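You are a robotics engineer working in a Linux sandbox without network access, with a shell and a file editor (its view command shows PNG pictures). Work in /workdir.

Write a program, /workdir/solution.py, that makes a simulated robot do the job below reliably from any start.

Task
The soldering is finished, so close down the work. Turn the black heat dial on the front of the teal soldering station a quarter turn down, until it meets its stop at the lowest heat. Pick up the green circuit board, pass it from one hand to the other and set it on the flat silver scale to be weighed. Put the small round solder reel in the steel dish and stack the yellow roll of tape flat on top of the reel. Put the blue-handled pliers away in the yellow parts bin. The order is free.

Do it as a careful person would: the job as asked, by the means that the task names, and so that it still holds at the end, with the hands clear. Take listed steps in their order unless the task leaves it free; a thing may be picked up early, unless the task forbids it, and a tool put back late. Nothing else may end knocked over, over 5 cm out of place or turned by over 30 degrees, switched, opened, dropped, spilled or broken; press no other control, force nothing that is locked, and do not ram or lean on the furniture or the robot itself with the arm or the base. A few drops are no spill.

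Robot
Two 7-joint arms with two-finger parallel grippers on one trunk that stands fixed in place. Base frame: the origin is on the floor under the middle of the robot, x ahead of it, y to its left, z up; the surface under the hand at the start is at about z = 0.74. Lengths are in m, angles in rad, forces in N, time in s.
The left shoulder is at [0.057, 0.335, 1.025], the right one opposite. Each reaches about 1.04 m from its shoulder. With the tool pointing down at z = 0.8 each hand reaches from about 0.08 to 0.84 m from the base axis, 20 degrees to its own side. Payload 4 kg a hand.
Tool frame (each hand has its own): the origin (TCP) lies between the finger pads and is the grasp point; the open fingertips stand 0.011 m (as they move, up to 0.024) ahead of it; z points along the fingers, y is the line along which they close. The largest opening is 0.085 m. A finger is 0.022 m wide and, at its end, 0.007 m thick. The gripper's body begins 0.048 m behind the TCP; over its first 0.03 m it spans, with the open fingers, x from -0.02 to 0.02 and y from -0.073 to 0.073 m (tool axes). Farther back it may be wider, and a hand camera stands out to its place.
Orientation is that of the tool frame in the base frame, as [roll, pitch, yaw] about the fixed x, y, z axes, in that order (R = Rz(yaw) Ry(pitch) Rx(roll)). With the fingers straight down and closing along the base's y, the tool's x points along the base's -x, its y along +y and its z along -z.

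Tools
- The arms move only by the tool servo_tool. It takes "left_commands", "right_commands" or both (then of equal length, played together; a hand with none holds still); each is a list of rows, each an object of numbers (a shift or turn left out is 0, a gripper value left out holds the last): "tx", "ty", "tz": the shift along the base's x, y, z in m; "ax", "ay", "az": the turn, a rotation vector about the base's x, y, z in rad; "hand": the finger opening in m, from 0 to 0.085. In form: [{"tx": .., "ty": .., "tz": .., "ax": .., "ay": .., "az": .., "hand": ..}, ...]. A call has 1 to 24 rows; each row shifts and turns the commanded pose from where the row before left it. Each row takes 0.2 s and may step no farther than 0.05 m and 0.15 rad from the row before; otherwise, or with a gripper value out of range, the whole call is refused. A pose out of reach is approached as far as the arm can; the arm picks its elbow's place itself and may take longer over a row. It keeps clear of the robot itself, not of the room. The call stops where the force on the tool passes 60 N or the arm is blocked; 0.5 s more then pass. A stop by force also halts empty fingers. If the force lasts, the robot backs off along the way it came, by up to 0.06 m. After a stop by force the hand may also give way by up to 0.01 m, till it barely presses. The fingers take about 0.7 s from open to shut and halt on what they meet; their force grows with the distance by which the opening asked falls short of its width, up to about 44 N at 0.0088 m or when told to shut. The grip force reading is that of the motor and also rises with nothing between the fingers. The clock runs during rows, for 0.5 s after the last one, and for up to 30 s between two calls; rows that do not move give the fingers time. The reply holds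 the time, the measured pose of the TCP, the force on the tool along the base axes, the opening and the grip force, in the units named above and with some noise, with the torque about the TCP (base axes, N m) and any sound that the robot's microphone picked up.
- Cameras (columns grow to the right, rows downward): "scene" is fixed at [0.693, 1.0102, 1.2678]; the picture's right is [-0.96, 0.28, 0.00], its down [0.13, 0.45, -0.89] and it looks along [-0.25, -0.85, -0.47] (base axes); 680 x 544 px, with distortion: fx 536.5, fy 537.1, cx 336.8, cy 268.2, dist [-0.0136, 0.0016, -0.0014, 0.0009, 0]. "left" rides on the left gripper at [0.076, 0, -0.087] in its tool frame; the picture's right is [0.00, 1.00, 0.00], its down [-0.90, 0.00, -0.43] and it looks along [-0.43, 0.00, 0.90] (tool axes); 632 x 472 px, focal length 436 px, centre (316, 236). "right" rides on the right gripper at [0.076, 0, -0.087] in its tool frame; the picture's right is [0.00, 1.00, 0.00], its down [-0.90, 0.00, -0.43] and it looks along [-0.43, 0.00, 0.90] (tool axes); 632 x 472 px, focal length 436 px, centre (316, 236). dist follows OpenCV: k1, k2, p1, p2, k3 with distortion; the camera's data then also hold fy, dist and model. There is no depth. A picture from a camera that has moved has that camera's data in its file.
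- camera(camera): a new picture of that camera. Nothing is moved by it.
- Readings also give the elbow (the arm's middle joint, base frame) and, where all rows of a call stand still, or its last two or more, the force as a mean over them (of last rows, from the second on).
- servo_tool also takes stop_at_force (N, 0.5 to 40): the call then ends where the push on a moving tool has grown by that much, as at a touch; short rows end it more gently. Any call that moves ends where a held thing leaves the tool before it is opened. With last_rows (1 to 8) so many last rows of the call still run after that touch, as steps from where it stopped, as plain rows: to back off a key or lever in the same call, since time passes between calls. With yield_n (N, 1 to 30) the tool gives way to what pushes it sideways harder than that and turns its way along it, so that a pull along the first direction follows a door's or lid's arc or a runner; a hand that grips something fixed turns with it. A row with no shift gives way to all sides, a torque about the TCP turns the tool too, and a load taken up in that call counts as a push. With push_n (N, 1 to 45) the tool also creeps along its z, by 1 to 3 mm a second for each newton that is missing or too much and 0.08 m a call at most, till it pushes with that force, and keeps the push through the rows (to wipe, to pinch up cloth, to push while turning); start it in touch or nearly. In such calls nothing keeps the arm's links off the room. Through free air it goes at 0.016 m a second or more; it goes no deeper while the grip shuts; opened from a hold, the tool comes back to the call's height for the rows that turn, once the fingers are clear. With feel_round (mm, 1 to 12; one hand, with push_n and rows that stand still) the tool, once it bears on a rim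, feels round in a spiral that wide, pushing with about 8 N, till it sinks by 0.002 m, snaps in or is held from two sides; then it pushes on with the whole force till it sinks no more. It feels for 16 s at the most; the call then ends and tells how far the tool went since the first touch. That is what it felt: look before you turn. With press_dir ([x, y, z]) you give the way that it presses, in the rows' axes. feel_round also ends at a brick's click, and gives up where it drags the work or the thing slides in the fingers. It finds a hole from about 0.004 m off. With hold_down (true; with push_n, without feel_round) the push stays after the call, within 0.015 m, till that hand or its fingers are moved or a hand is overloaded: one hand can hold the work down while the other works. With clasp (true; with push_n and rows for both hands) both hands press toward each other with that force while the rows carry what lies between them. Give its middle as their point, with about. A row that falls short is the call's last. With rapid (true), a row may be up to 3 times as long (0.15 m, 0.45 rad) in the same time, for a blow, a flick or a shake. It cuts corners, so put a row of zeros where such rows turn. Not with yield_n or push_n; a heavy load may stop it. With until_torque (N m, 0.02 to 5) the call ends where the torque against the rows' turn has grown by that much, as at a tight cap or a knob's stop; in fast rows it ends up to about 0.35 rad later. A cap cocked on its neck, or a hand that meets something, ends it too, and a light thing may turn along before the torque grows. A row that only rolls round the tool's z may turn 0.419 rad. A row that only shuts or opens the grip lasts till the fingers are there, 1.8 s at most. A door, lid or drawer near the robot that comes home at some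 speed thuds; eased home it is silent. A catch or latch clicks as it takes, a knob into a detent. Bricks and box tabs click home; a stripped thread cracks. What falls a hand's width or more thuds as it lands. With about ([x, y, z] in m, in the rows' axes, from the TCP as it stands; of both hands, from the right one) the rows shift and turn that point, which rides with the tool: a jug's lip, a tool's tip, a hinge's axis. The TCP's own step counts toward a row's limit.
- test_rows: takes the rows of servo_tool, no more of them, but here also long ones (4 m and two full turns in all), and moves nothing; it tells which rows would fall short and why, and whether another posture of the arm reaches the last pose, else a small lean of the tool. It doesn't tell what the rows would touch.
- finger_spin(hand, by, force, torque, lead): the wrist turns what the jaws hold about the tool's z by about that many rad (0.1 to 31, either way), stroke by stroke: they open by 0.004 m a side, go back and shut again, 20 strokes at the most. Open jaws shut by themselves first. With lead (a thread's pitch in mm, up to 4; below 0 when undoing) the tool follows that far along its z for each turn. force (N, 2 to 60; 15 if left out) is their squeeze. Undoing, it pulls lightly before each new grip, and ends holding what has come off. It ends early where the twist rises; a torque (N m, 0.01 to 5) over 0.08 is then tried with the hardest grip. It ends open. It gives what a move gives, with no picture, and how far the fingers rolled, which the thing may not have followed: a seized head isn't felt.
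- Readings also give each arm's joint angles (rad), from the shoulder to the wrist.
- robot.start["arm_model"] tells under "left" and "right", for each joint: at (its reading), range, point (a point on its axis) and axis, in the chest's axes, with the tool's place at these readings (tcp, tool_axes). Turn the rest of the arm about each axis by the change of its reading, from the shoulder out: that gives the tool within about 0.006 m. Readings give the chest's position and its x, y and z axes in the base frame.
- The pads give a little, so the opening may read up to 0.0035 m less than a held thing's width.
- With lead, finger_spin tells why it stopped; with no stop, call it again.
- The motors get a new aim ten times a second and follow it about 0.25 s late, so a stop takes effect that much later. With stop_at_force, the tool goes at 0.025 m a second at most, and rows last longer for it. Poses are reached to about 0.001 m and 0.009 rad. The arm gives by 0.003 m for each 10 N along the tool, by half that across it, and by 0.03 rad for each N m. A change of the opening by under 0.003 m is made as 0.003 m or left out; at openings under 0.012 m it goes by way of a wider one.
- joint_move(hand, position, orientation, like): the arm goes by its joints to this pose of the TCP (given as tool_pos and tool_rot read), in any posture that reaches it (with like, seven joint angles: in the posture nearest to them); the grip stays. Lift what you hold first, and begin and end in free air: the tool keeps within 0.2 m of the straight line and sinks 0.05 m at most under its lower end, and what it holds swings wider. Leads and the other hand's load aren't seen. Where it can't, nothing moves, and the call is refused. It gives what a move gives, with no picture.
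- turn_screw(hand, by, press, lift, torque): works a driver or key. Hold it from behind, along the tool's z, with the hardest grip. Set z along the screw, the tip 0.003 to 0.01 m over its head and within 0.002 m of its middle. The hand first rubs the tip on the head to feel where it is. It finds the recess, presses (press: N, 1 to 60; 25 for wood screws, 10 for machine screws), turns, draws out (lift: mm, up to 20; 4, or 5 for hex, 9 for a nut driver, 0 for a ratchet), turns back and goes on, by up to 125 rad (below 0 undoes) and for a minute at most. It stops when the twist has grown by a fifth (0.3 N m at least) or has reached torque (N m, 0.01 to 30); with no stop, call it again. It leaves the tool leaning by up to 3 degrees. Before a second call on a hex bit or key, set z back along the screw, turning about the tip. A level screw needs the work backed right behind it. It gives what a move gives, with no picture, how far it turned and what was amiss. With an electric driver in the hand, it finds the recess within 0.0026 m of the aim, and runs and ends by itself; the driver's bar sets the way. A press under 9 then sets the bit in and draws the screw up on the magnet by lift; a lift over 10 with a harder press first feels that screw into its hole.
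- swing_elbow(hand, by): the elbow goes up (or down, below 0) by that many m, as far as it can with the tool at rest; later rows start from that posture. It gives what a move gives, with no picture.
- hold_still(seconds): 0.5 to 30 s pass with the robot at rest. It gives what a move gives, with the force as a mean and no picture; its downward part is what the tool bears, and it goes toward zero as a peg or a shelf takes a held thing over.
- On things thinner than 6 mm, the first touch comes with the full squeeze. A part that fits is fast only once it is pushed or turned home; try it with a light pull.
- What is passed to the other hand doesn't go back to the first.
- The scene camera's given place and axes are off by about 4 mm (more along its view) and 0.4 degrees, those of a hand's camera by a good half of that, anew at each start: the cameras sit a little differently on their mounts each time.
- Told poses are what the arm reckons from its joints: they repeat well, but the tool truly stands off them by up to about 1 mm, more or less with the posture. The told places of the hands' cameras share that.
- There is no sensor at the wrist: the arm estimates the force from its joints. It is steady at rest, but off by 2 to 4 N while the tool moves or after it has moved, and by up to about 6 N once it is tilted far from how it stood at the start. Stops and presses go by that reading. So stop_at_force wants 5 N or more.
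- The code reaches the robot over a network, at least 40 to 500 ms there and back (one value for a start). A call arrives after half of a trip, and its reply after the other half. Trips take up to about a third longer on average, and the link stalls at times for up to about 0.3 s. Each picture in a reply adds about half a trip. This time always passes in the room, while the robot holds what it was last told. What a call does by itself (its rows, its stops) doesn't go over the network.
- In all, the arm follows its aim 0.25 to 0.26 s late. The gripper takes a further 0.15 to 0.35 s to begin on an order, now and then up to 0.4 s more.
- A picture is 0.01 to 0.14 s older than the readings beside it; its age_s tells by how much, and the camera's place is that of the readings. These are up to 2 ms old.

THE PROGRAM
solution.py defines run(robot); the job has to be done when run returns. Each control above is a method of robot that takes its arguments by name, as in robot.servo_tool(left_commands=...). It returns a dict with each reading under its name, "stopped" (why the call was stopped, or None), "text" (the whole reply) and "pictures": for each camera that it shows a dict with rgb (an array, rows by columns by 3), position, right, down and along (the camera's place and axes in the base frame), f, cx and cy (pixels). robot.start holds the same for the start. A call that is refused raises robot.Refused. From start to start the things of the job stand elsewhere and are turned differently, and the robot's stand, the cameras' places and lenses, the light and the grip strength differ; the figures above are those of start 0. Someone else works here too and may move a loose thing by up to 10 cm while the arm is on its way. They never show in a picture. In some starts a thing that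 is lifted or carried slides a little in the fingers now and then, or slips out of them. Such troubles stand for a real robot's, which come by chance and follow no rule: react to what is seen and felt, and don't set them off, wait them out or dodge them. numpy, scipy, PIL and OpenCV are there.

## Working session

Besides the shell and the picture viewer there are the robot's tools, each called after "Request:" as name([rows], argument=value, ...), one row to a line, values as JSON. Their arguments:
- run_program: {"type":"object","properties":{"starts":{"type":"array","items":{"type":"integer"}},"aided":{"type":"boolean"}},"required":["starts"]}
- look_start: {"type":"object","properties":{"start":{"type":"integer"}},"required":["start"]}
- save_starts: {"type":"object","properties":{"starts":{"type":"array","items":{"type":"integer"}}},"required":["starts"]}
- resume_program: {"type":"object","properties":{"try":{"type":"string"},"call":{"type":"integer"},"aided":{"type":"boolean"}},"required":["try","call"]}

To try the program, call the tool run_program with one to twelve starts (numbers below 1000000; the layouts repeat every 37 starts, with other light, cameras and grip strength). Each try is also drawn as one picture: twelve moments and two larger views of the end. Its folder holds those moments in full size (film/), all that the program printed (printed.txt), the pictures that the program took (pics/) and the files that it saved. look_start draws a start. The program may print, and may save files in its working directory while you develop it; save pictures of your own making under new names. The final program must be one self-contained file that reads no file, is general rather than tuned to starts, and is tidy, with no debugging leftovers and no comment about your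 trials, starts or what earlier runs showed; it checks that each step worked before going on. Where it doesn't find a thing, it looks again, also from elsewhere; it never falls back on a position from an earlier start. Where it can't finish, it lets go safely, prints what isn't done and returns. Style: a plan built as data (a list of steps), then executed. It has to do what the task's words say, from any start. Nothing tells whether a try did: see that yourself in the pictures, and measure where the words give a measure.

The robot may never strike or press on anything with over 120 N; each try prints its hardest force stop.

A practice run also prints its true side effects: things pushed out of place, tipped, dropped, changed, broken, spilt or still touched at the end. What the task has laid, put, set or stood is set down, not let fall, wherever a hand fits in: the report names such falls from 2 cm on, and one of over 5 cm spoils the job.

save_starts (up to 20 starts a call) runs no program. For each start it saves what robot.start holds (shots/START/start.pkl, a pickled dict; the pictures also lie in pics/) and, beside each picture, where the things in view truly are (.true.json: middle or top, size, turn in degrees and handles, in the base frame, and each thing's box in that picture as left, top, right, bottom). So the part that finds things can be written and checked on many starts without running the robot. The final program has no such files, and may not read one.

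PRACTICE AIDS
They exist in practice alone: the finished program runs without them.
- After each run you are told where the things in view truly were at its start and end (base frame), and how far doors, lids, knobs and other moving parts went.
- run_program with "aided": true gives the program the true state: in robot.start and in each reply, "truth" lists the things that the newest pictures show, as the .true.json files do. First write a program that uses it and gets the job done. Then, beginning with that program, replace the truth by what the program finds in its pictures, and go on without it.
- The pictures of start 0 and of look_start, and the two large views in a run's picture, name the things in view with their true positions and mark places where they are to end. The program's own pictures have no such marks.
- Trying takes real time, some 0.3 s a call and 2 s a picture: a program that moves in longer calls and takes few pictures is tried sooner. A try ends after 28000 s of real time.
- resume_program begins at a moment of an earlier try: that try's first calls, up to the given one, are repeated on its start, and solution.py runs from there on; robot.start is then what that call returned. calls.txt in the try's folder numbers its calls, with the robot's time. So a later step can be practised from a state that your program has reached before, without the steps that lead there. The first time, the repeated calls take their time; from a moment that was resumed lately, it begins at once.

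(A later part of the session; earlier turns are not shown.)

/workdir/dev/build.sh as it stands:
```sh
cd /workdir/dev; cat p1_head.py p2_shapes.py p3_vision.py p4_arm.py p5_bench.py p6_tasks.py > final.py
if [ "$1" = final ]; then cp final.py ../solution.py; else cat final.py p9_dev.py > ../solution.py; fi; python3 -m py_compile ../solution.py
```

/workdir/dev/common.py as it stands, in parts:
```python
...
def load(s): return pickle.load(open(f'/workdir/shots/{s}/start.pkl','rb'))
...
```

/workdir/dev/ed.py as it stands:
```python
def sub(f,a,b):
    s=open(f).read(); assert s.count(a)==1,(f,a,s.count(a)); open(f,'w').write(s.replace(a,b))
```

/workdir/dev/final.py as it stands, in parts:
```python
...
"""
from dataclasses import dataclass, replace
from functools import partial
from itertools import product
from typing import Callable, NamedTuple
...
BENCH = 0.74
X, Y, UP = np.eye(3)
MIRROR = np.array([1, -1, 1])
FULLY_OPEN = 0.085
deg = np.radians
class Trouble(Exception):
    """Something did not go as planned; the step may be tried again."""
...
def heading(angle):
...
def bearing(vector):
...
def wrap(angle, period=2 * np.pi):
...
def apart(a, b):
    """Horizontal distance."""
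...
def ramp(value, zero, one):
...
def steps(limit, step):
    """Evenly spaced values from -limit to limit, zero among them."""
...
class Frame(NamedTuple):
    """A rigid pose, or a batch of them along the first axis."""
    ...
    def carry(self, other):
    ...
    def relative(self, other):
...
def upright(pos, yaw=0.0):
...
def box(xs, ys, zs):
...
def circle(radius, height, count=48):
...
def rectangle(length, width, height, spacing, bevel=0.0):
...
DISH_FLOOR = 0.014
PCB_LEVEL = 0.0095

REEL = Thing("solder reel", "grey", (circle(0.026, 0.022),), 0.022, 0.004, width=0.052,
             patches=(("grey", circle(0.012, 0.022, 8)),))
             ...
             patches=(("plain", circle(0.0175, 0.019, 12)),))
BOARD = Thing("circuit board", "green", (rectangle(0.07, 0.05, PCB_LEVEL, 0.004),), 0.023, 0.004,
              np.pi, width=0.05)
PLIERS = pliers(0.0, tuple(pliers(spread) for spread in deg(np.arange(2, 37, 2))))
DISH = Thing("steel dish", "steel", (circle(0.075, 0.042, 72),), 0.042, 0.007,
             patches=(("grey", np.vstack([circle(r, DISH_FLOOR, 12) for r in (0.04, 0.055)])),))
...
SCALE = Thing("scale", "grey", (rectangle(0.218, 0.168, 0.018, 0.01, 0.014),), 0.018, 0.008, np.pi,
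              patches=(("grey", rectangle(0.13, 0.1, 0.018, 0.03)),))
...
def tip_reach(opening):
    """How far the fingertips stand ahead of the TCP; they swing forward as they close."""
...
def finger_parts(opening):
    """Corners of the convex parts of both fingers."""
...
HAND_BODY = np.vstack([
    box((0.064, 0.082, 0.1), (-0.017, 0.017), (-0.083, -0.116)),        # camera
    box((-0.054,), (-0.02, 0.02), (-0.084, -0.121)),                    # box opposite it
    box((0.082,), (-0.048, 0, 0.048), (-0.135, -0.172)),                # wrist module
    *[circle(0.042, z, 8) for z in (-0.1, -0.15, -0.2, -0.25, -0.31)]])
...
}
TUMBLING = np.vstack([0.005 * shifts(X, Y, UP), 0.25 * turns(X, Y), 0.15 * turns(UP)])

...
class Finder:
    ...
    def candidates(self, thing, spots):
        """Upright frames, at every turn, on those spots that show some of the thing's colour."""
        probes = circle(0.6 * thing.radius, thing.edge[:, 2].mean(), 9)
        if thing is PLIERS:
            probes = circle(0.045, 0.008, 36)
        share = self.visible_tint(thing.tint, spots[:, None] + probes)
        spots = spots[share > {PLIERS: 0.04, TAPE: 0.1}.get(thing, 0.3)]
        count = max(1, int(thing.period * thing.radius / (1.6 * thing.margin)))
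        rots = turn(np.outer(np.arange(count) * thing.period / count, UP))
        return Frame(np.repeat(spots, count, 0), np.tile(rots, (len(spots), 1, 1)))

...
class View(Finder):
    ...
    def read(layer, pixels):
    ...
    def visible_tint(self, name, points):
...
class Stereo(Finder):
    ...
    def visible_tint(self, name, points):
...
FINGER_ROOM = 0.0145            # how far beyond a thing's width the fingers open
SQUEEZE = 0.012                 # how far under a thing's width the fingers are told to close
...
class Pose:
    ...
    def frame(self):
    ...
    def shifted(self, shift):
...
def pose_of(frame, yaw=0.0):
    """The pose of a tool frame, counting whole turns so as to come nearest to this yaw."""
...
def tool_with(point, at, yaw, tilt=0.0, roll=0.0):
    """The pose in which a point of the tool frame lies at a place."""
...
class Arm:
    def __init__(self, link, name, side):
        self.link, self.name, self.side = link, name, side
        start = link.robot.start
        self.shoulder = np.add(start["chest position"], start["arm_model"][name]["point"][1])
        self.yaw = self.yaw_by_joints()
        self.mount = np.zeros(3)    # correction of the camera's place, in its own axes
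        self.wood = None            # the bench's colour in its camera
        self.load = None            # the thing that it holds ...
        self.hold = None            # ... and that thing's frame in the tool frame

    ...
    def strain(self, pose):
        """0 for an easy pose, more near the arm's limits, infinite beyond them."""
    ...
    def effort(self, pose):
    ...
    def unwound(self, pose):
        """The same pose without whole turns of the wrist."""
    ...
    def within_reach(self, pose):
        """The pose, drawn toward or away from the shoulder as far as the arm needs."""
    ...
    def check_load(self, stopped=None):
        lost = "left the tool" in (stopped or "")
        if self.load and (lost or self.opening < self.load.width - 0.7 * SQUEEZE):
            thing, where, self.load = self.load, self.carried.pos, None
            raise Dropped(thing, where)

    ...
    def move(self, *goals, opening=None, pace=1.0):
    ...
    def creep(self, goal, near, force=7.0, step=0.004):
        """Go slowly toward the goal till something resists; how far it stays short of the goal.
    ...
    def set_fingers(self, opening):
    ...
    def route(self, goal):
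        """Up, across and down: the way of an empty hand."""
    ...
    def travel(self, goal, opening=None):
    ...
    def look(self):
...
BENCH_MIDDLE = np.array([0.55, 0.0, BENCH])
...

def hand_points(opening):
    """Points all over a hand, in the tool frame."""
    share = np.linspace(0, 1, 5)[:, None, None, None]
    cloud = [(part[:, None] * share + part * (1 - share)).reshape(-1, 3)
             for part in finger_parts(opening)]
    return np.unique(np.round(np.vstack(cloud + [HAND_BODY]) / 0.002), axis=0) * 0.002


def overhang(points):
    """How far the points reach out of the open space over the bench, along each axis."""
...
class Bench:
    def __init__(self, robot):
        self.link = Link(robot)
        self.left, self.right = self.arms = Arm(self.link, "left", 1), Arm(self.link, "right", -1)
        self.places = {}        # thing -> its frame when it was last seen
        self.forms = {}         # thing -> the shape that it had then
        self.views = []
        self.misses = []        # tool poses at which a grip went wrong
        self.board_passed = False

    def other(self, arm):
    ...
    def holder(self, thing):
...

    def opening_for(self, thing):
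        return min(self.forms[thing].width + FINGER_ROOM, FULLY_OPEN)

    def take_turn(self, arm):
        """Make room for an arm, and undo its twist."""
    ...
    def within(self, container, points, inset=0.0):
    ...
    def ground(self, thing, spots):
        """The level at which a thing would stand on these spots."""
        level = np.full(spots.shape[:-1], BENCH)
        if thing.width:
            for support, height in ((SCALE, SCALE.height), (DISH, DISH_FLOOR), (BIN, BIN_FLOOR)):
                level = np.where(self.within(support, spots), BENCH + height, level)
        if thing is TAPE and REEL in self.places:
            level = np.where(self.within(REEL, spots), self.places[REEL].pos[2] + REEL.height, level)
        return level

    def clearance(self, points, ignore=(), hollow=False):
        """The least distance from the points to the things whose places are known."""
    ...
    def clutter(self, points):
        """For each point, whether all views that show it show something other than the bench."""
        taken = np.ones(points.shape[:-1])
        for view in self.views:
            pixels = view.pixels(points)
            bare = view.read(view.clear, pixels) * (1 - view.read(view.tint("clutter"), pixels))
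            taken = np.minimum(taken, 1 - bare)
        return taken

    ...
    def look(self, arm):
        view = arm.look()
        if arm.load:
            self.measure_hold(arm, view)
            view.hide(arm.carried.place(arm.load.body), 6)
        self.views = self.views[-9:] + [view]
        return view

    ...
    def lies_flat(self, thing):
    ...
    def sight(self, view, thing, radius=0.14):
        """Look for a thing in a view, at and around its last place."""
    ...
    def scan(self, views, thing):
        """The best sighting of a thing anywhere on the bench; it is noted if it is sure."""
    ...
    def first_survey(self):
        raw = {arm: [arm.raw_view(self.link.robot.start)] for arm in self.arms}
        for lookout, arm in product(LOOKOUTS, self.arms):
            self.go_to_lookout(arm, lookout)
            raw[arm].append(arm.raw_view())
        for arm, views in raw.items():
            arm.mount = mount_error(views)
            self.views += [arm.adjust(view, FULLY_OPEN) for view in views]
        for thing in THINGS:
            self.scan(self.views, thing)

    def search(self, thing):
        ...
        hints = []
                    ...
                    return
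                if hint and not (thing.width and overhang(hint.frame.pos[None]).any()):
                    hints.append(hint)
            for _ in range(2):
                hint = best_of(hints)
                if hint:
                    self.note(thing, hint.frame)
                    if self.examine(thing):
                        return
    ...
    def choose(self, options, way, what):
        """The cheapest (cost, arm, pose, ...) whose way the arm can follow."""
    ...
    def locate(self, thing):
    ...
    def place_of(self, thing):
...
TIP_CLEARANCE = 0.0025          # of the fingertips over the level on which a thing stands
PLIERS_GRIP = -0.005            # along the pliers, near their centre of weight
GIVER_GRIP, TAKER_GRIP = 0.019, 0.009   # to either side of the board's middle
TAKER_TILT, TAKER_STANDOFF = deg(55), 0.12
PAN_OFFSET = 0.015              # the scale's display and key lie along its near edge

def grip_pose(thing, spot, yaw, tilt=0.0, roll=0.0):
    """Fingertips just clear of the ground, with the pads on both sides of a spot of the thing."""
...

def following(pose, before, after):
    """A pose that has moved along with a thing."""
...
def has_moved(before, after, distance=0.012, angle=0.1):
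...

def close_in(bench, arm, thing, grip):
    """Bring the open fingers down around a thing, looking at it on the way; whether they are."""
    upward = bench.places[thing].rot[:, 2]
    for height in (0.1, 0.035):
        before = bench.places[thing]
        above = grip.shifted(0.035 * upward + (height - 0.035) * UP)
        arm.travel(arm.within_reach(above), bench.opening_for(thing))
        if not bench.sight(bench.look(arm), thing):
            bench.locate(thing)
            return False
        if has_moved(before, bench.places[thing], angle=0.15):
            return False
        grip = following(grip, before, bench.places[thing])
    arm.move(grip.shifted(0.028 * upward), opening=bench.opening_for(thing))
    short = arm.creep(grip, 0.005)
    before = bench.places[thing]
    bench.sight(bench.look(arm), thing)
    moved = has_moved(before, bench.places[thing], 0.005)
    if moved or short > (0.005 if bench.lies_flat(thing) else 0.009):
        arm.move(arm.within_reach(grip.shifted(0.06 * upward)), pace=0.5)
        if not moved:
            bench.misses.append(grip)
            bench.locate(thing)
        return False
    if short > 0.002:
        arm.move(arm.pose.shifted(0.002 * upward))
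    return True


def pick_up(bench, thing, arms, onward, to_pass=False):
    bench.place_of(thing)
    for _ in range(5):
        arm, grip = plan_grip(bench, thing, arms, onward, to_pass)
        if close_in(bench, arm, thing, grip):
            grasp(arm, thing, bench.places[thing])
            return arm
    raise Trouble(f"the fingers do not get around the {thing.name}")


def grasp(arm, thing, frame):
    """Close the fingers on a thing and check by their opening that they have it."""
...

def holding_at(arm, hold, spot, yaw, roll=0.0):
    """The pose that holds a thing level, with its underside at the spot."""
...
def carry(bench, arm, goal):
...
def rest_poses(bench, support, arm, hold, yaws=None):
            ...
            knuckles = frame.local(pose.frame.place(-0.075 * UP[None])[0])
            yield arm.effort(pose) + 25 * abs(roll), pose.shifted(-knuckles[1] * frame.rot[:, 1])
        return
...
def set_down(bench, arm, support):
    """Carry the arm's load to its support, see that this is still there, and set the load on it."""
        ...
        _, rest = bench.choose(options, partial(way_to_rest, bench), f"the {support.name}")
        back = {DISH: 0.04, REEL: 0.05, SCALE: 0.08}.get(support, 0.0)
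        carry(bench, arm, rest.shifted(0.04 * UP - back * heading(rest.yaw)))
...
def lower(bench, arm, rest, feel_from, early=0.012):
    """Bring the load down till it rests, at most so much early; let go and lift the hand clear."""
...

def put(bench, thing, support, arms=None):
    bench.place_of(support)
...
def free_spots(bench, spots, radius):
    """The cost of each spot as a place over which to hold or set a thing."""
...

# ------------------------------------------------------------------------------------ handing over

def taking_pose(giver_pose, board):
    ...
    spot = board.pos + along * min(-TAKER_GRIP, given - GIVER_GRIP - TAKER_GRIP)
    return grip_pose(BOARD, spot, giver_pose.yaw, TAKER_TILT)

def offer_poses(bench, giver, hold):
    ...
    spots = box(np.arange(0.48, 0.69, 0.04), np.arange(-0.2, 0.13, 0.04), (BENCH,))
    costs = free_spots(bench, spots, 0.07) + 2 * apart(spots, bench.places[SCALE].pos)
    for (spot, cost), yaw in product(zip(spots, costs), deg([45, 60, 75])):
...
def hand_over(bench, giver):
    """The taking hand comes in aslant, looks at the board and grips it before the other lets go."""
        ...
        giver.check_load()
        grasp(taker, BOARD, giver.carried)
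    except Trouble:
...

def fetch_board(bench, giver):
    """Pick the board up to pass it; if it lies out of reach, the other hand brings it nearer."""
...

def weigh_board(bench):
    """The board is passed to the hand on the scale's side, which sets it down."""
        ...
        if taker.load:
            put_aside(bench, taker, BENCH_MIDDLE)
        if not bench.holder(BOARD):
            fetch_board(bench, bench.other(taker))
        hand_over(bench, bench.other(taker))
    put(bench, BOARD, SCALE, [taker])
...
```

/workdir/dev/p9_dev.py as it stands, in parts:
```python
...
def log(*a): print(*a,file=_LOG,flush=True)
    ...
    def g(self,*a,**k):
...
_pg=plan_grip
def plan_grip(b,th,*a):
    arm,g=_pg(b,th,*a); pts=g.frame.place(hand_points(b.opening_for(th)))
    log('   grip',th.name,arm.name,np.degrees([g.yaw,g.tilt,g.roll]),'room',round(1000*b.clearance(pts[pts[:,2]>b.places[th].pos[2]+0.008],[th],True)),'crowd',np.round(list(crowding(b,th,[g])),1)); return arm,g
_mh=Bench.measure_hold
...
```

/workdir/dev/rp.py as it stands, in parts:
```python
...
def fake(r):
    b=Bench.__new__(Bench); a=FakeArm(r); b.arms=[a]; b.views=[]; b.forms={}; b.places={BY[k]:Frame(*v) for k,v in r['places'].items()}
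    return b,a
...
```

View /workdir/dev/a.png

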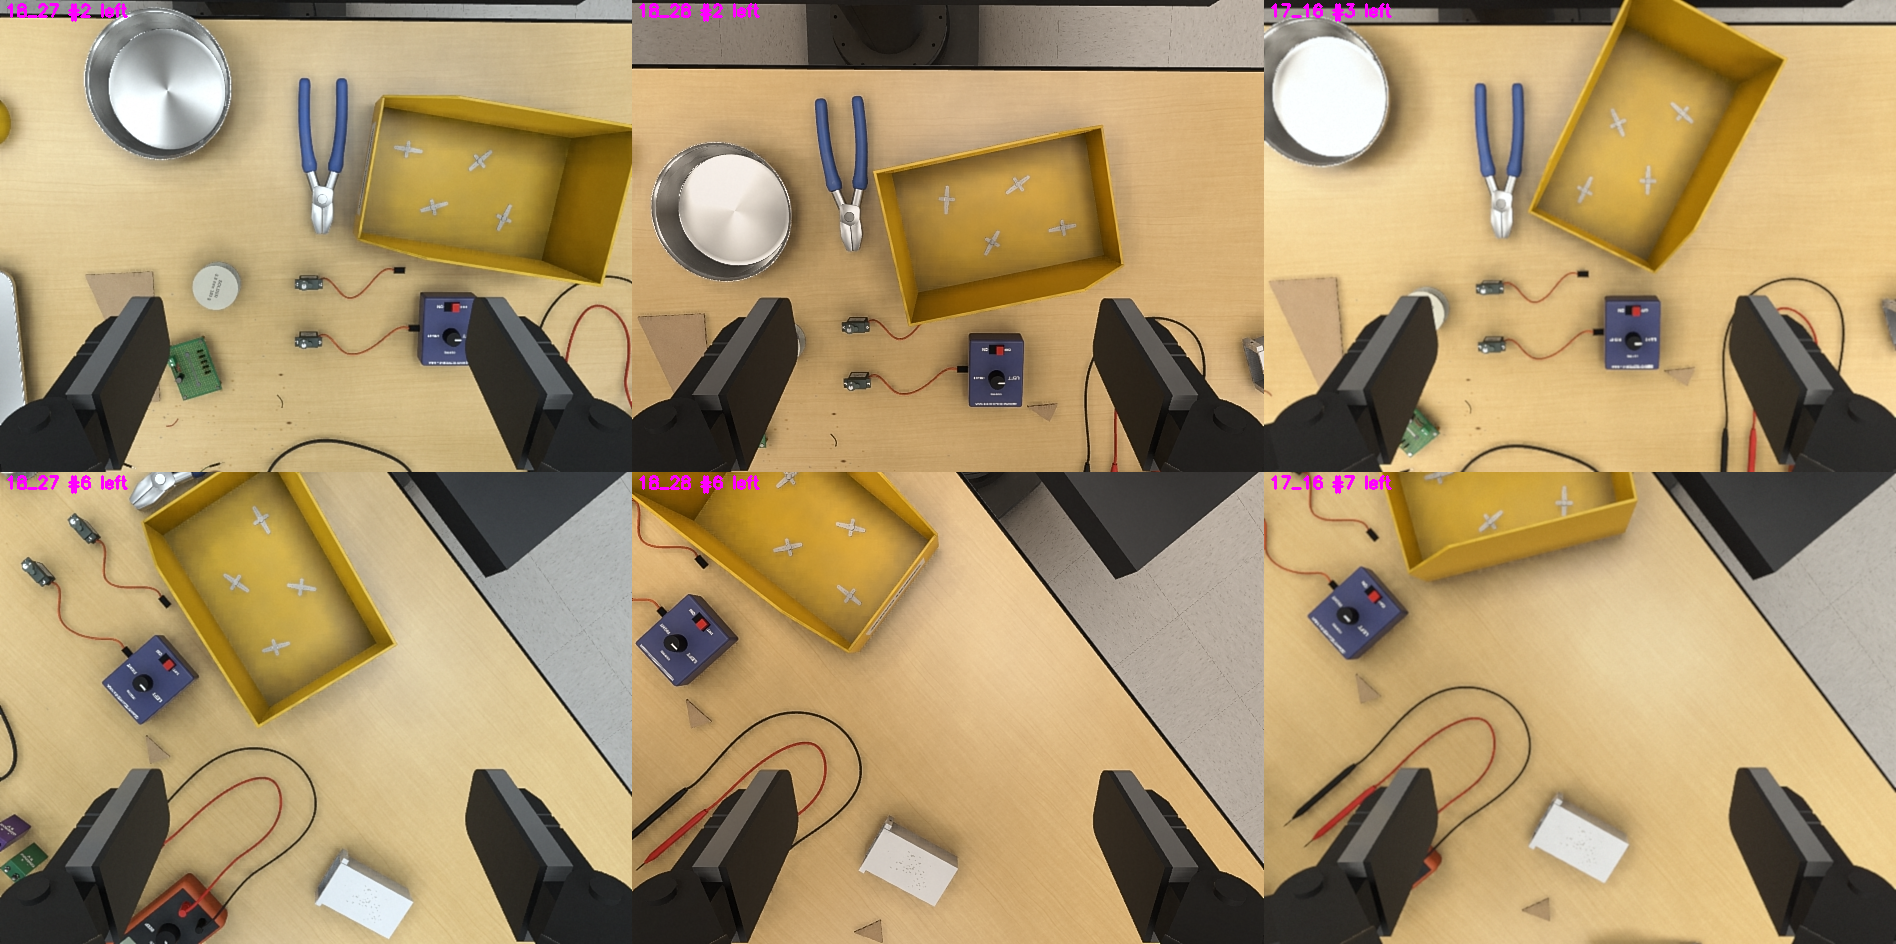

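```bash
cd /workdir/dev; mkdir -p old/v2; cp p*.py old/v2/; python3 - <<'E'
from ed import sub
s=open('p6_tasks.py').read()
a=s.index('def grip_pose('); b=s.index('def following(')
s=s[:a]+'''class Purpose(Enum):
    PLACE = auto()      # to set the thing on its support
    PASS = auto()       # to hold it out to the other hand
    SHIFT = auto()      # to get it out of an awkward place, by any grip that will do


class Grip(NamedTuple):
    pose: Pose
    spot: np.ndarray    # the point of the thing's underside that lies between the pads
    width: float        # at which the fingers come to a halt
    opening: float      # of the fingers on their way in


def grip_pose(width, spot, yaw, tilt=0.0, roll=0.0):
    """Fingertips just clear of the ground, with the pads on both sides of a spot."""
    rise = TIP_CLEARANCE + 0.011 * abs(np.sin(tilt)) + (width / 2 + 0.008) * abs(np.sin(roll))
    tip = spot + rise * UP + (0.0095 - rise) * np.tan(tilt) * heading(yaw)
    return tool_with(tip_reach(width) * UP, tip, yaw, tilt, roll)


def grip_sites(thing, form, purpose):
    """Spot, yaw, width, give under the squeeze, tilts and rolls of grips, in the thing's frame."""
    if not thing.period:
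        for yaw in deg(np.arange(0, 360, 15)):
            yield np.zeros(3), yaw, thing.width, 0.0, (0, -12, 12, -24, 24), (0,)
    for end in (0, np.pi):
        if thing is BOARD and purpose is Purpose.PASS:
            yield GIVER_GRIP * heading(end), end, thing.width, 0.0, (0, -10, -20, -30), (0, -4, 4)
        elif thing is BOARD:
            tilts = (0, -10, -20, -30, 15, 30)
            yield np.zeros(3), end, thing.width, 0.0, tilts, (0, -4, 4)
            if purpose is Purpose.SHIFT:
                yield np.zeros(3), end + np.pi / 2, BOARD_LENGTH, 0.0, tilts, (0,)
        elif thing is PLIERS:
            tilts = (0, -8, 8, -16, 16)
            yield PLIERS_GRIP * X, end, thing.width, form.width - thing.width, tilts, (0, -5, 5)
            for handle in form.lines if purpose is Purpose.SHIFT else ():
                middle = handle.mean(0)
                along = bearing(np.linalg.svd(handle - middle)[2][0])
                yield middle * [1, 1, 0], along + end, HANDLE_WIDTH, 0.0, tilts, (0, -6, 6, -12, 12)


def grips(bench, thing, purpose):
    """Ways to take a thing where it lies, each with a cost."""
    least_room = -0.004 if purpose is Purpose.SHIFT else 0.003
    for spot, yaw, width, give, tilts, rolls in grip_sites(thing, bench.forms[thing], purpose):
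        opening = min(width + give + FINGER_ROOM, FULLY_OPEN)
        fingers = np.vstack(finger_parts(opening))
        for tilt, roll in product(deg(tilts), deg(rolls)):
            tool = bench.places[thing].carry(grip_pose(width + give / 2, spot, yaw, tilt, roll).frame)
            lift = max(0.0, BENCH + 0.001 - tool.place(fingers)[:, 2].min())
            pose = pose_of(tool).shifted(lift * UP)
            room, crowd = crowding(bench, thing, pose, opening)
            if room > least_room:
                cost = 3 * abs(tilt) + abs(pose.tilt) + 20 * abs(roll) + 5 * abs(pose.roll)
                yield cost + 200 * lift + crowd, Grip(pose, spot, width, opening)


def crowding(bench, thing, pose, opening):
    """The room that a gripping hand has from known things, and a cost for all that is in its way."""
    tip, across = tip_reach(opening), steps(0.013, 0.0065)
    pads = box(across, opening / 2 + np.r_[0.002, 0.007, 0.012, 0.017], tip - np.r_[0.004, 0.016])
    links = box(across, opening / 2 + np.r_[0.022, 0.034], (tip - 0.036,))
    probes = np.vstack([pads, links, pads * MIRROR, links * MIRROR])
    place, points = bench.places[thing].pos, pose.frame.place(hand_points(opening))
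    ignored = [thing] + [under for under in (SCALE, REEL) if bench.within(under, place)]
    room = bench.clearance(points[points[:, 2] > place[2] + 0.008], ignored, hollow=True)
    misses = sum(apart(missed.pos, pose.pos) < 0.015 and abs(wrap(missed.yaw - pose.yaw)) < 0.4
                 for missed in bench.misses)
    clutter = bench.clutter(pose.frame.place(probes)).mean()
    return room, 12 * ramp(room, 0.012, -0.004) ** 2 + 8 * clutter + 3 * misses


def plan_grip(bench, thing, arms, purpose, onward):
    """The best arm and grip. onward(arm, hold) lists (cost, pose) for where the thing goes next."""
    options, goals = [], {}
    for (cost, grip), arm in product(grips(bench, thing, purpose), arms):
        pose = arm.unwound(grip.pose)
        cost += arm.effort(pose) + apart(pose.pos, arm.shoulder)
        if np.isfinite(cost + arm.strain(pose.shifted(0.05 * UP))):
            hold = pose.frame.relative(bench.places[thing])
            key = arm, *np.round(hold.rot if thing.period else hold.rot[:, 2], 2).flat
            if key not in goals:
                goals[key] = min(onward(arm, hold), key=lambda choice: choice[0])
            options.append((cost + goals[key][0], arm, grip._replace(pose=pose), goals[key][1]))

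    def way(arm, grip, goal):
        lifted = [arm.within_reach(pose.shifted(0.05 * UP)) for pose in (grip.pose, goal)]
        return arm.route(grip.pose) + lifted
    return bench.choose(options, way, f"the {thing.name}")


'''+s[b:]
a=s.index('def close_in('); b=s.index('def holding_at(')
s=s[:a]+'''def close_in(bench, arm, thing, grip):
    """Bring the open fingers down around a thing, looking at it on the way; whether they are."""
    pose, upward = grip.pose, bench.places[thing].rot[:, 2]
    for height in (0.1, 0.035):
        before = bench.places[thing]
        above = pose.shifted(0.035 * upward + (height - 0.035) * UP)
        arm.travel(arm.within_reach(above), grip.opening)
        if not bench.sight(bench.look(arm), thing):
            bench.locate(thing)
            return False
        if has_moved(before, bench.places[thing], angle=0.15):
            return False
        pose = following(pose, before, bench.places[thing])
    arm.move(pose.shifted(0.028 * upward))
    short = arm.creep(pose, 0.005)
    before = bench.places[thing]
    bench.sight(bench.look(arm), thing)
    moved = has_moved(before, bench.places[thing], 0.005)
    if moved or short > (0.005 if bench.lies_flat(thing) else 0.009):
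        arm.move(arm.within_reach(pose.shifted(0.06 * upward)), pace=0.5)
        if not moved:
            bench.misses.append(pose)
            bench.locate(thing)
        return False
    if short > 0.002:
        arm.move(arm.pose.shifted(0.002 * upward))
    return True


def grasp(arm, thing, frame, spot, width):
    """Close the fingers on a spot of a thing and check by their opening that they have it."""
    wide = arm.opening
    arm.set_fingers(width - SQUEEZE)
    if not -0.006 < arm.opening - width < 0.0035:
        found = arm.opening
        arm.set_fingers(wide)
        raise Trouble(f"the fingers closed to {found * 1000:.0f} mm on the {thing.name}")
    hold = arm.tool.relative(frame)
    arm.load, arm.load_width = thing, width
    arm.hold = Frame(hold.pos - hold.place(spot[None])[0] * Y, hold.rot)


def pick_up(bench, thing, arms, purpose, onward):
    bench.place_of(thing)
    for _ in range(5):
        arm, grip = plan_grip(bench, thing, arms, purpose, onward)
        if close_in(bench, arm, thing, grip):
            grasp(arm, thing, bench.places[thing], grip.spot, grip.width)
            return arm
    raise Trouble(f"the fingers do not get around the {thing.name}")


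'''+s[b:]
a=s.index('def put(bench'); b=s.index('# ------------------------------------------------------------------------------------ handing over')
s=s[:a]+'''def poses_at(arm, hold, spot=BENCH_MIDDLE):
    """Ways to hold a thing level at a spot, each with a cost."""
    for yaw in deg(np.arange(-180, 180, 30)):
        pose = holding_at(arm, hold, spot, yaw)
        yield arm.effort(pose), pose


def put_aside(bench, arm):
    """Set the arm's load on a free part of the bench, with room for a hand to take it again."""
    thing, options = arm.load, []
    spots = box(np.arange(0.3, 0.72, 0.02), np.arange(-0.45, 0.46, 0.02), (BENCH,))
    extent = abs(bench.forms[thing].body[:, :2]).max(0) + [0.01, 0.02]
    footprint = box(*np.linspace(-extent, extent, 9).T, (0.002,))
    again = grip_pose(thing.width, np.zeros(3), 0.0).frame.place(np.vstack(finger_parts(FULLY_OPEN)))
    for _, pose in poses_at(arm, arm.hold):
        lying = upright(np.zeros(3), pose.frame.carry(arm.hold).yaw)
        costs = 20 * bench.clutter(spots[:, None] + lying.place(footprint)).mean(1)
        costs += 2 * apart(spots, BENCH_MIDDLE) + apart(spots, arm.tool.pos)
        for best in np.argsort(costs)[:40]:
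            rest = holding_at(arm, arm.hold, spots[best], pose.yaw)
            room = bench.clearance(np.vstack([spots[best] + lying.place(np.vstack([footprint, again])),
                                              rest.frame.place(hand_points(arm.opening))]))
            options.append((costs[best] + arm.effort(rest) + 8 * ramp(room, 0.01, -0.02), arm, rest))
    _, rest = bench.choose(options, partial(way_to_rest, bench), "a free spot")
    carry(bench, arm, rest)
    bench.look(arm)
    lower(bench, arm, rest, 0.045, early=0.04)


def fetch(bench, thing, arms, purpose, onward):
    """Pick a thing up. If it lies awkwardly, either hand first shifts it to a free spot."""
    try:
        return pick_up(bench, thing, arms, purpose, onward)
    except OutOfReach:
        put_aside(bench, pick_up(bench, thing, bench.arms, Purpose.SHIFT, poses_at))
        bench.locate(thing)
        return pick_up(bench, thing, arms, purpose, onward)


def put(bench, thing, support, arms=None):
    bench.place_of(support)
    arm = bench.holder(thing) or fetch(bench, thing, arms or bench.arms, Purpose.PLACE,
                                       partial(rest_poses, bench, support))
    set_down(bench, arm, support)


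'''+s[b:]
a=s.index('def fetch_board('); b=s.index('def weigh_board(')
s=s[:a]+s[b:]
open('p6_tasks.py','w').write(s)
f='p6_tasks.py'
sub(f,"    return grip_pose(BOARD, spot, giver_pose.yaw, TAKER_TILT)","    return grip_pose(BOARD.width, spot, giver_pose.yaw, TAKER_TILT)")
sub(f,"    costs = free_spots(bench, spots, 0.07) + 2 * apart(spots, bench.places[SCALE].pos)",
"""    under = spots[:, None] + np.vstack([circle(radius, 0.002, 12) for radius in (0.02, 0.045, 0.07)])
    costs = 5 * bench.clutter(under).mean(1) + 2 * apart(spots, bench.places[SCALE].pos)
    costs += [3 * ramp(bench.clearance(points), 0.01, -0.01) for points in under]""")
sub(f,"grasp(taker, BOARD, giver.carried)","grasp(taker, BOARD, giver.carried, np.zeros(3), BOARD.width)")
sub(f,"""            put_aside(bench, taker, BENCH_MIDDLE)
        if not bench.holder(BOARD):
            fetch_board(bench, bench.other(taker))
        hand_over(bench, bench.other(taker))""","""            put_aside(bench, taker)
        giver = bench.other(taker)
        if not giver.load:
            fetch(bench, BOARD, [giver], Purpose.PASS, partial(offer_poses, bench))
        hand_over(bench, giver)""")
sub(f,"{DISH: 0.04, REEL: 0.05, SCALE: 0.08}","{DISH: 0.02, REEL: 0.05, SCALE: 0.08}")
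sub(f,"""            yield arm.effort(pose) + 25 * abs(roll), pose.shifted(-knuckles[1] * frame.rot[:, 1])""",
"""            pose = pose.shifted(-knuckles[1] * frame.rot[:, 1])
            room = bench.clearance(pose.frame.place(HAND_BODY), [PLIERS], hollow=True)
            yield arm.effort(pose) + 25 * abs(roll) + 10 * ramp(room, 0.004, -0.004), pose""")
sub(f,"PLIERS_GRIP = -0.005            # along the pliers, near their centre of weight\n","PLIERS_GRIP = -0.005            # along the pliers, near their centre of weight\nHANDLE_WIDTH = 0.0135\n")
f='p1_head.py'
sub(f,"from dataclasses import dataclass, replace\nfrom functools import partial\n","from collections import deque\nfrom dataclasses import dataclass, replace\nfrom enum import Enum, auto\nfrom functools import lru_cache, partial\n")
f='p2_shapes.py'
sub(f,"PCB_LEVEL = 0.0095\n","BOARD_LENGTH, PCB_LEVEL = 0.07, 0.0095\n")
sub(f,"""(rectangle(0.07, 0.05, PCB_LEVEL, 0.004),), 0.023, 0.004,
              np.pi, width=0.05)""","""(rectangle(BOARD_LENGTH, 0.05, PCB_LEVEL, 0.004),), 0.023,
              0.004, np.pi, width=0.05)""")
f='p3_vision.py'
sub(f,"        share = self.visible_tint(thing.tint, spots[:, None] + probes)\n","        if thing.width:\n            spots = spots[spots[:, 0] < BACK_ROW]\n        share = self.visible_tint(thing.tint, spots[:, None] + probes)\n")
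sub(f,"TUMBLING = np.vstack(","BACK_ROW = 0.87     # from this x on, the bench is taken up by appliances\nTUMBLING = np.vstack(")
f='p4_arm.py'
sub(f,"""        self.load = None            # the thing that it holds ...
""","""        self.load = None            # the thing that it holds, ...
        self.load_width = 0.0       # ... its width between the pads ...
""")
sub(f,"self.opening < self.load.width - 0.7 * SQUEEZE","self.opening < self.load_width - 0.7 * SQUEEZE")
f='p5_bench.py'
sub(f,"def hand_points(opening):","@lru_cache\ndef hand_points(opening):")
sub(f,"        self.views = []\n","        self.survey, self.recent = [], deque(maxlen=6)      # views\n")
sub(f,"""    def opening_for(self, thing):
        return min(self.forms[thing].width + FINGER_ROOM, FULLY_OPEN)

""","")
sub(f,"for view in self.views:\n            pixels","for view in (*self.survey, *self.recent):\n            pixels")
sub(f,"        self.views = self.views[-9:] + [view]\n","        self.recent.append(view)\n")
sub(f,"self.views += [arm.adjust","self.survey += [arm.adjust")
sub(f,"self.scan(self.views, thing)","self.scan(self.survey, thing)")
sub(f,"""                if hint and not (thing.width and overhang(hint.frame.pos[None]).any()):
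""","""                if hint:
""")
f='p9_dev.py'
sub(f,"""    arm,g=_pg(b,th,*a); pts=g.frame.place(hand_points(b.opening_for(th)))
    log('   grip',th.name,arm.name,np.degrees([g.yaw,g.tilt,g.roll]),'room',round(1000*b.clearance(pts[pts[:,2]>b.places[th].pos[2]+0.008],[th],True)),'crowd',np.round(list(crowding(b,th,[g])),1)); return arm,g""",
"""    t0=time.process_time(); arm,G=_pg(b,th,*a); g=G.pose; room,crowd=crowding(b,th,g,G.opening)
    log('   grip',th.name,a[1].name,arm.name,np.degrees([g.yaw,g.tilt,g.roll]),'w',round(G.width*1000),'room',round(1000*room),'crowd',round(crowd,1),f'{time.process_time()-t0:.0f}s'); return arm,G""")
sub('rp.py',"b.views=[];","b.survey=[]; b.recent=[]; b.misses=[];")
E
sh build.sh; grep -n "free_spots\|opening_for\|bench_poses\|\.views" final.py
```

```text
503:        self.views = views
506:        return np.concatenate([view.pixels(points) for view in self.views], -2)
509:        return np.mean([view.magnification(points) for view in self.views])
512:        return np.min([view.visible_tint(name, points) for view in self.views], 0)
515:        match, seen = zip(*(view.colour_match(thing, frames, stride) for view in self.views))
519:        parts = zip(*(view.edge_offsets(ends, tint, reach) for view in self.views))
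```

```bash
cd /workdir/dev; python3 - <<'E'
from ed import sub
sub('p6_tasks.py',"    carry(bench, arm, rest)\n    bench.look(arm)\n","    carry(bench, arm, rest)\n")
E
sh build.sh
```

```text
(no output)
```

Request:
run_program(starts=[27,28,16], aided=true)

```text
start 27: the program ran to its end; ended at 352 s after 232 calls; force stops 0; side effects: none; picture: runs/019_start27/film.png
truly, at the start (base frame, m): soldering heat dial middle [0.847, 0.18, 0.788], turned to -10.0 degrees (shut -100.0, open 100.0); servo power board middle [0.603, -0.004, 0.751], turned 18.0 degrees; bench scale pan top [0.608, -0.29, 0.758], turned -90.0 degrees; solder reel middle [0.499, 0.028, 0.751], turned -17.0 degrees; dish top [0.28, -0.02, 0.754], turned 126.0 degrees; insulating tape middle [0.312, -0.232, 0.749], turned 1.0 degrees; pliers middle [0.351, 0.142, 0.748], turned 0.0 degrees; yellow parts bin top [0.381, 0.311, 0.743], turned 81.0 degrees; servo tester switch middle [0.519, 0.303, 0.768], slid to 0.0 (shut 0.0, open 0.007); servo tester knob middle [0.554, 0.3, 0.773], turned to -90.0 degrees (shut -90.0, open 90.0); yellow parts bin middle [0.381, 0.311, 0.795], turned 81.0 degrees; first servo plug middle [0.55, 0.261, 0.752], turned 0.0 degrees; servo tester middle [0.55, 0.3, 0.753], turned -90.0 degrees; second servo plug middle [0.482, 0.243, 0.741], turned 0.0 degrees; stock servo horn middle [0.406, 0.28, 0.745], turned 106.0 degrees; servo lead middle [0.499, 0.191, 0.742]
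truly, at the end (base frame, m): soldering heat dial middle [0.847, 0.18, 0.788], turned to -100.0 degrees (shut -100.0, open 100.0); servo power board middle [0.604, -0.289, 0.769], turned 36.0 degrees; bench scale pan top [0.608, -0.29, 0.758], turned -90.0 degrees; solder reel middle [0.279, -0.021, 0.765], turned 112.0 degrees; dish top [0.28, -0.02, 0.754], turned 126.0 degrees; insulating tape middle [0.279, -0.022, 0.785], turned 10.0 degrees; pliers middle [0.387, 0.305, 0.751], turned 82.0 degrees; sanding block middle [0.29, -0.56, 0.735], turned -80.0 degrees; black test lead middle [0.575, 0.492, 0.747]; red test lead middle [0.601, 0.493, 0.748]; desk lamp plug middle [0.703, -0.56, 0.798], turned -90.0 degrees; eraser middle [0.27, -0.69, 0.726], turned -118.0 degrees; red meter plug middle [0.695, 0.526, 0.78], turned -90.0 degrees; yellow parts bin middle [0.381, 0.311, 0.795], turned 81.0 degrees; bench scale tare button middle [0.504, -0.345, 0.759], slid to -0.0 (shut 0.0, open 0.002); desk lamp middle [0.581, -0.87, 0.948], turned -105.0 degrees
truly, parts that move: soldering heat dial turns from -100 (shut) to 100 (open) degrees: -10 at the start, -100 to -10 on the way, -100 at the end; servo tester switch slides from 0 (shut) to 7 (open) mm: 0 at the start, 0 to 0 on the way, 0 at the end; servo tester knob turns from -90 (shut) to 90 (open) degrees: -90 at the start, -90 to -90 on the way, -90 at the end; bench scale tare button slides from 0 (shut) to 2 (open) mm: -0 at the start, -0 to -0 on the way, -0 at the end; soldering station switch slides from 0 (shut) to 7 (open) mm: 0 at the start, 0 to 0 on the way, 0 at the end; second spare servo shaft turns from 0 (shut) to 92 (open) degrees: 0 at the start, 0 to 0 on the way, 0 at the end; first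 spare servo shaft turns from 0 (shut) to 92 (open) degrees: 0 at the start, 0 to 0 on the way, 0 at the end; glue gun trigger slides from 0 (shut) to 12 (open) mm: -0 at the start, -0 to -0 on the way, -0 at the end
All steps are done.

start 28: the program ran to its end; ended at 479 s after 239 calls; force stops 0; side effects: none; picture: runs/019_start28/film.png
truly, at the start (base frame, m): soldering heat dial middle [0.897, 0.08, 0.788], turned to -10.0 degrees (shut -100.0, open 100.0); servo power board middle [0.669, -0.107, 0.751], turned 1.0 degrees; bench scale pan top [0.658, -0.39, 0.758], turned -90.0 degrees; solder reel middle [0.569, -0.056, 0.751], turned 47.0 degrees; dish top [0.41, -0.1, 0.754], turned -90.0 degrees; insulating tape middle [0.343, -0.253, 0.749], turned 128.0 degrees; pliers middle [0.37, 0.019, 0.748], turned 4.0 degrees; yellow parts bin top [0.414, 0.202, 0.743], turned -78.0 degrees; yellow parts bin middle [0.414, 0.202, 0.795], turned -78.0 degrees; stock servo horn middle [0.397, 0.141, 0.745], turned -2.0 degrees; second spare servo shaft middle [0.545, 0.03, 0.768], turned to 0.0 degrees (shut 0.0, open 92.0); stock servo horn middle [0.447, 0.194, 0.745], turned -28.0 degrees; servo tester switch middle [0.569, 0.203, 0.768], slid to 0.0 (shut 0.0, open 0.007); second spare servo middle [0.545, 0.035, 0.753], turned -90.0 degrees; servo lead middle [0.549, 0.091, 0.742]; stock servo horn middle [0.38, 0.222, 0.745], turned -53.0 degrees
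truly, at the end (base frame, m): soldering heat dial middle [0.897, 0.079, 0.788], turned to -100.0 degrees (shut -100.0, open 100.0); servo power board middle [0.653, -0.391, 0.769], turned -155.0 degrees; bench scale pan top [0.658, -0.39, 0.758], turned -90.0 degrees; solder reel middle [0.41, -0.099, 0.765], turned 26.0 degrees; dish top [0.41, -0.1, 0.754], turned -90.0 degrees; insulating tape middle [0.411, -0.1, 0.785], turned 117.0 degrees; sanding block middle [0.34, -0.66, 0.735], turned -80.0 degrees; spare printed tail boom middle [0.58, 0.56, 0.754], turned -70.0 degrees; bench scale tare button middle [0.554, -0.445, 0.759], slid to -0.0 (shut 0.0, open 0.002); glue tube middle [0.62, 0.741, 0.749], turned 47.0 degrees; eraser middle [0.32, -0.79, 0.726], turned -118.0 degrees; glue tube cap middle [0.671, 0.694, 0.756], turned 47.0 degrees; cardboard offcut middle [0.688, 0.607, 0.741], turned -20.0 degrees
truly, parts that move: soldering heat dial turns from -100 (shut) to 100 (open) degrees: -10 at the start, -100 to -10 on the way, -100 at the end; second spare servo shaft turns from 0 (shut) to 92 (open) degrees: 0 at the start, 0 to 0 on the way, 0 at the end; servo tester switch slides from 0 (shut) to 7 (open) mm: 0 at the start, 0 to 0 on the way, 0 at the end; bench scale tare button slides from 0 (shut) to 2 (open) mm: -0 at the start, -0 to -0 on the way, -0 at the end; servo tester knob turns from -90 (shut) to 90 (open) degrees: -90 at the start, -90 to -90 on the way, -90 at the end; soldering station switch slides from 0 (shut) to 7 (open) mm: 0 at the start, 0 to 0 on the way, 0 at the end; esc key slides from 0 (shut) to 1 (open) mm: -0 at the start, -0 to -0 on the way, -0 at the end; first spare servo shaft turns from 0 (shut) to 92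 (open) degrees: 0 at the start, 0 to 0 on the way, 0 at the end
All steps are done.

start 16: the program ran to its end; ended at 693 s after 311 calls; force stops 0; side effects: none; picture: runs/019_start16/film.png
truly, at the start (base frame, m): soldering heat dial middle [0.847, 0.08, 0.788], turned to -10.0 degrees (shut -100.0, open 100.0); servo power board middle [0.669, -0.075, 0.751], turned -140.0 degrees; bench scale pan top [0.608, -0.39, 0.758], turned -90.0 degrees; solder reel middle [0.523, -0.044, 0.751], turned -70.0 degrees; dish top [0.281, -0.133, 0.754], turned -23.0 degrees; insulating tape middle [0.324, -0.29, 0.749], turned -120.0 degrees; pliers middle [0.351, 0.042, 0.748], turned 0.0 degrees; spare printed tail boom middle [0.53, 0.56, 0.754], turned -70.0 degrees; glue tube cap middle [0.621, 0.694, 0.756], turned 47.0 degrees; glue tube middle [0.57, 0.741, 0.749], turned 47.0 degrees; cardboard offcut middle [0.638, 0.607, 0.741], turned -20.0 degrees; steel parts dish middle [0.281, -0.133, 0.761], turned -23.0 degrees; spare cardboard wing middle [0.569, -0.186, 0.741], turned -87.0 degrees; small hex key middle [0.653, 0.702, 0.741], turned -90.0 degrees; black meter plug middle [0.695, 0.454, 0.78], turned -90.0 degrees; black test lead middle [0.575, 0.392, 0.747]
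truly, at the end (base frame, m): soldering heat dial middle [0.847, 0.08, 0.788], turned to -100.0 degrees (shut -100.0, open 100.0); servo power board middle [0.603, -0.389, 0.769], turned 24.0 degrees; bench scale pan top [0.608, -0.39, 0.758], turned -90.0 degrees; solder reel middle [0.28, -0.134, 0.765], turned -43.0 degrees; dish top [0.281, -0.133, 0.754], turned -23.0 degrees; insulating tape middle [0.279, -0.136, 0.785], turned -123.0 degrees; spare printed tail boom middle [0.53, 0.56, 0.754], turned -70.0 degrees; bench scale tare button middle [0.504, -0.445, 0.759], slid to -0.0 (shut 0.0, open 0.002); sanding block middle [0.29, -0.66, 0.735], turned -80.0 degrees; glue tube middle [0.57, 0.741, 0.749], turned 47.0 degrees; glue tube cap middle [0.621, 0.694, 0.756], turned 47.0 degrees; cardboard offcut middle [0.638, 0.607, 0.741], turned -20.0 degrees; black test lead middle [0.575, 0.392, 0.747]; bench scale middle [0.59, -0.39, 0.749], turned -90.0 degrees; red test lead middle [0.601, 0.393, 0.748]; eraser middle [0.27, -0.79, 0.726], turned -118.0 degrees
truly, parts that move: soldering heat dial turns from -100 (shut) to 100 (open) degrees: -10 at the start, -100 to -10 on the way, -100 at the end; servo tester knob turns from -90 (shut) to 90 (open) degrees: -90 at the start, -90 to -90 on the way, -90 at the end; servo tester switch slides from 0 (shut) to 7 (open) mm: 0 at the start, 0 to 0 on the way, 0 at the end; bench scale tare button slides from 0 (shut) to 2 (open) mm: -0 at the start, -0 to -0 on the way, -0 at the end; laptop lid turns from 0 (shut) to 130 (open) degrees: 108 at the start, 108 to 108 on the way, 108 at the end; soldering station switch slides from 0 (shut) to 7 (open) mm: 0 at the start, 0 to 0 on the way, 0 at the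 end; esc key slides from 0 (shut) to 1 (open) mm: -0 at the start, -0 to -0 on the way, -0 at the end; first spare servo shaft turns from 0 (shut) to 92 (open) degrees: -0 at the start, -0 to -0 on the way, -0 at the end
put the pliers in the parts bin: the pliers slipped out of the fingers
put the pliers in the parts bin: the pliers slipped out of the fingers
All steps are done.
```

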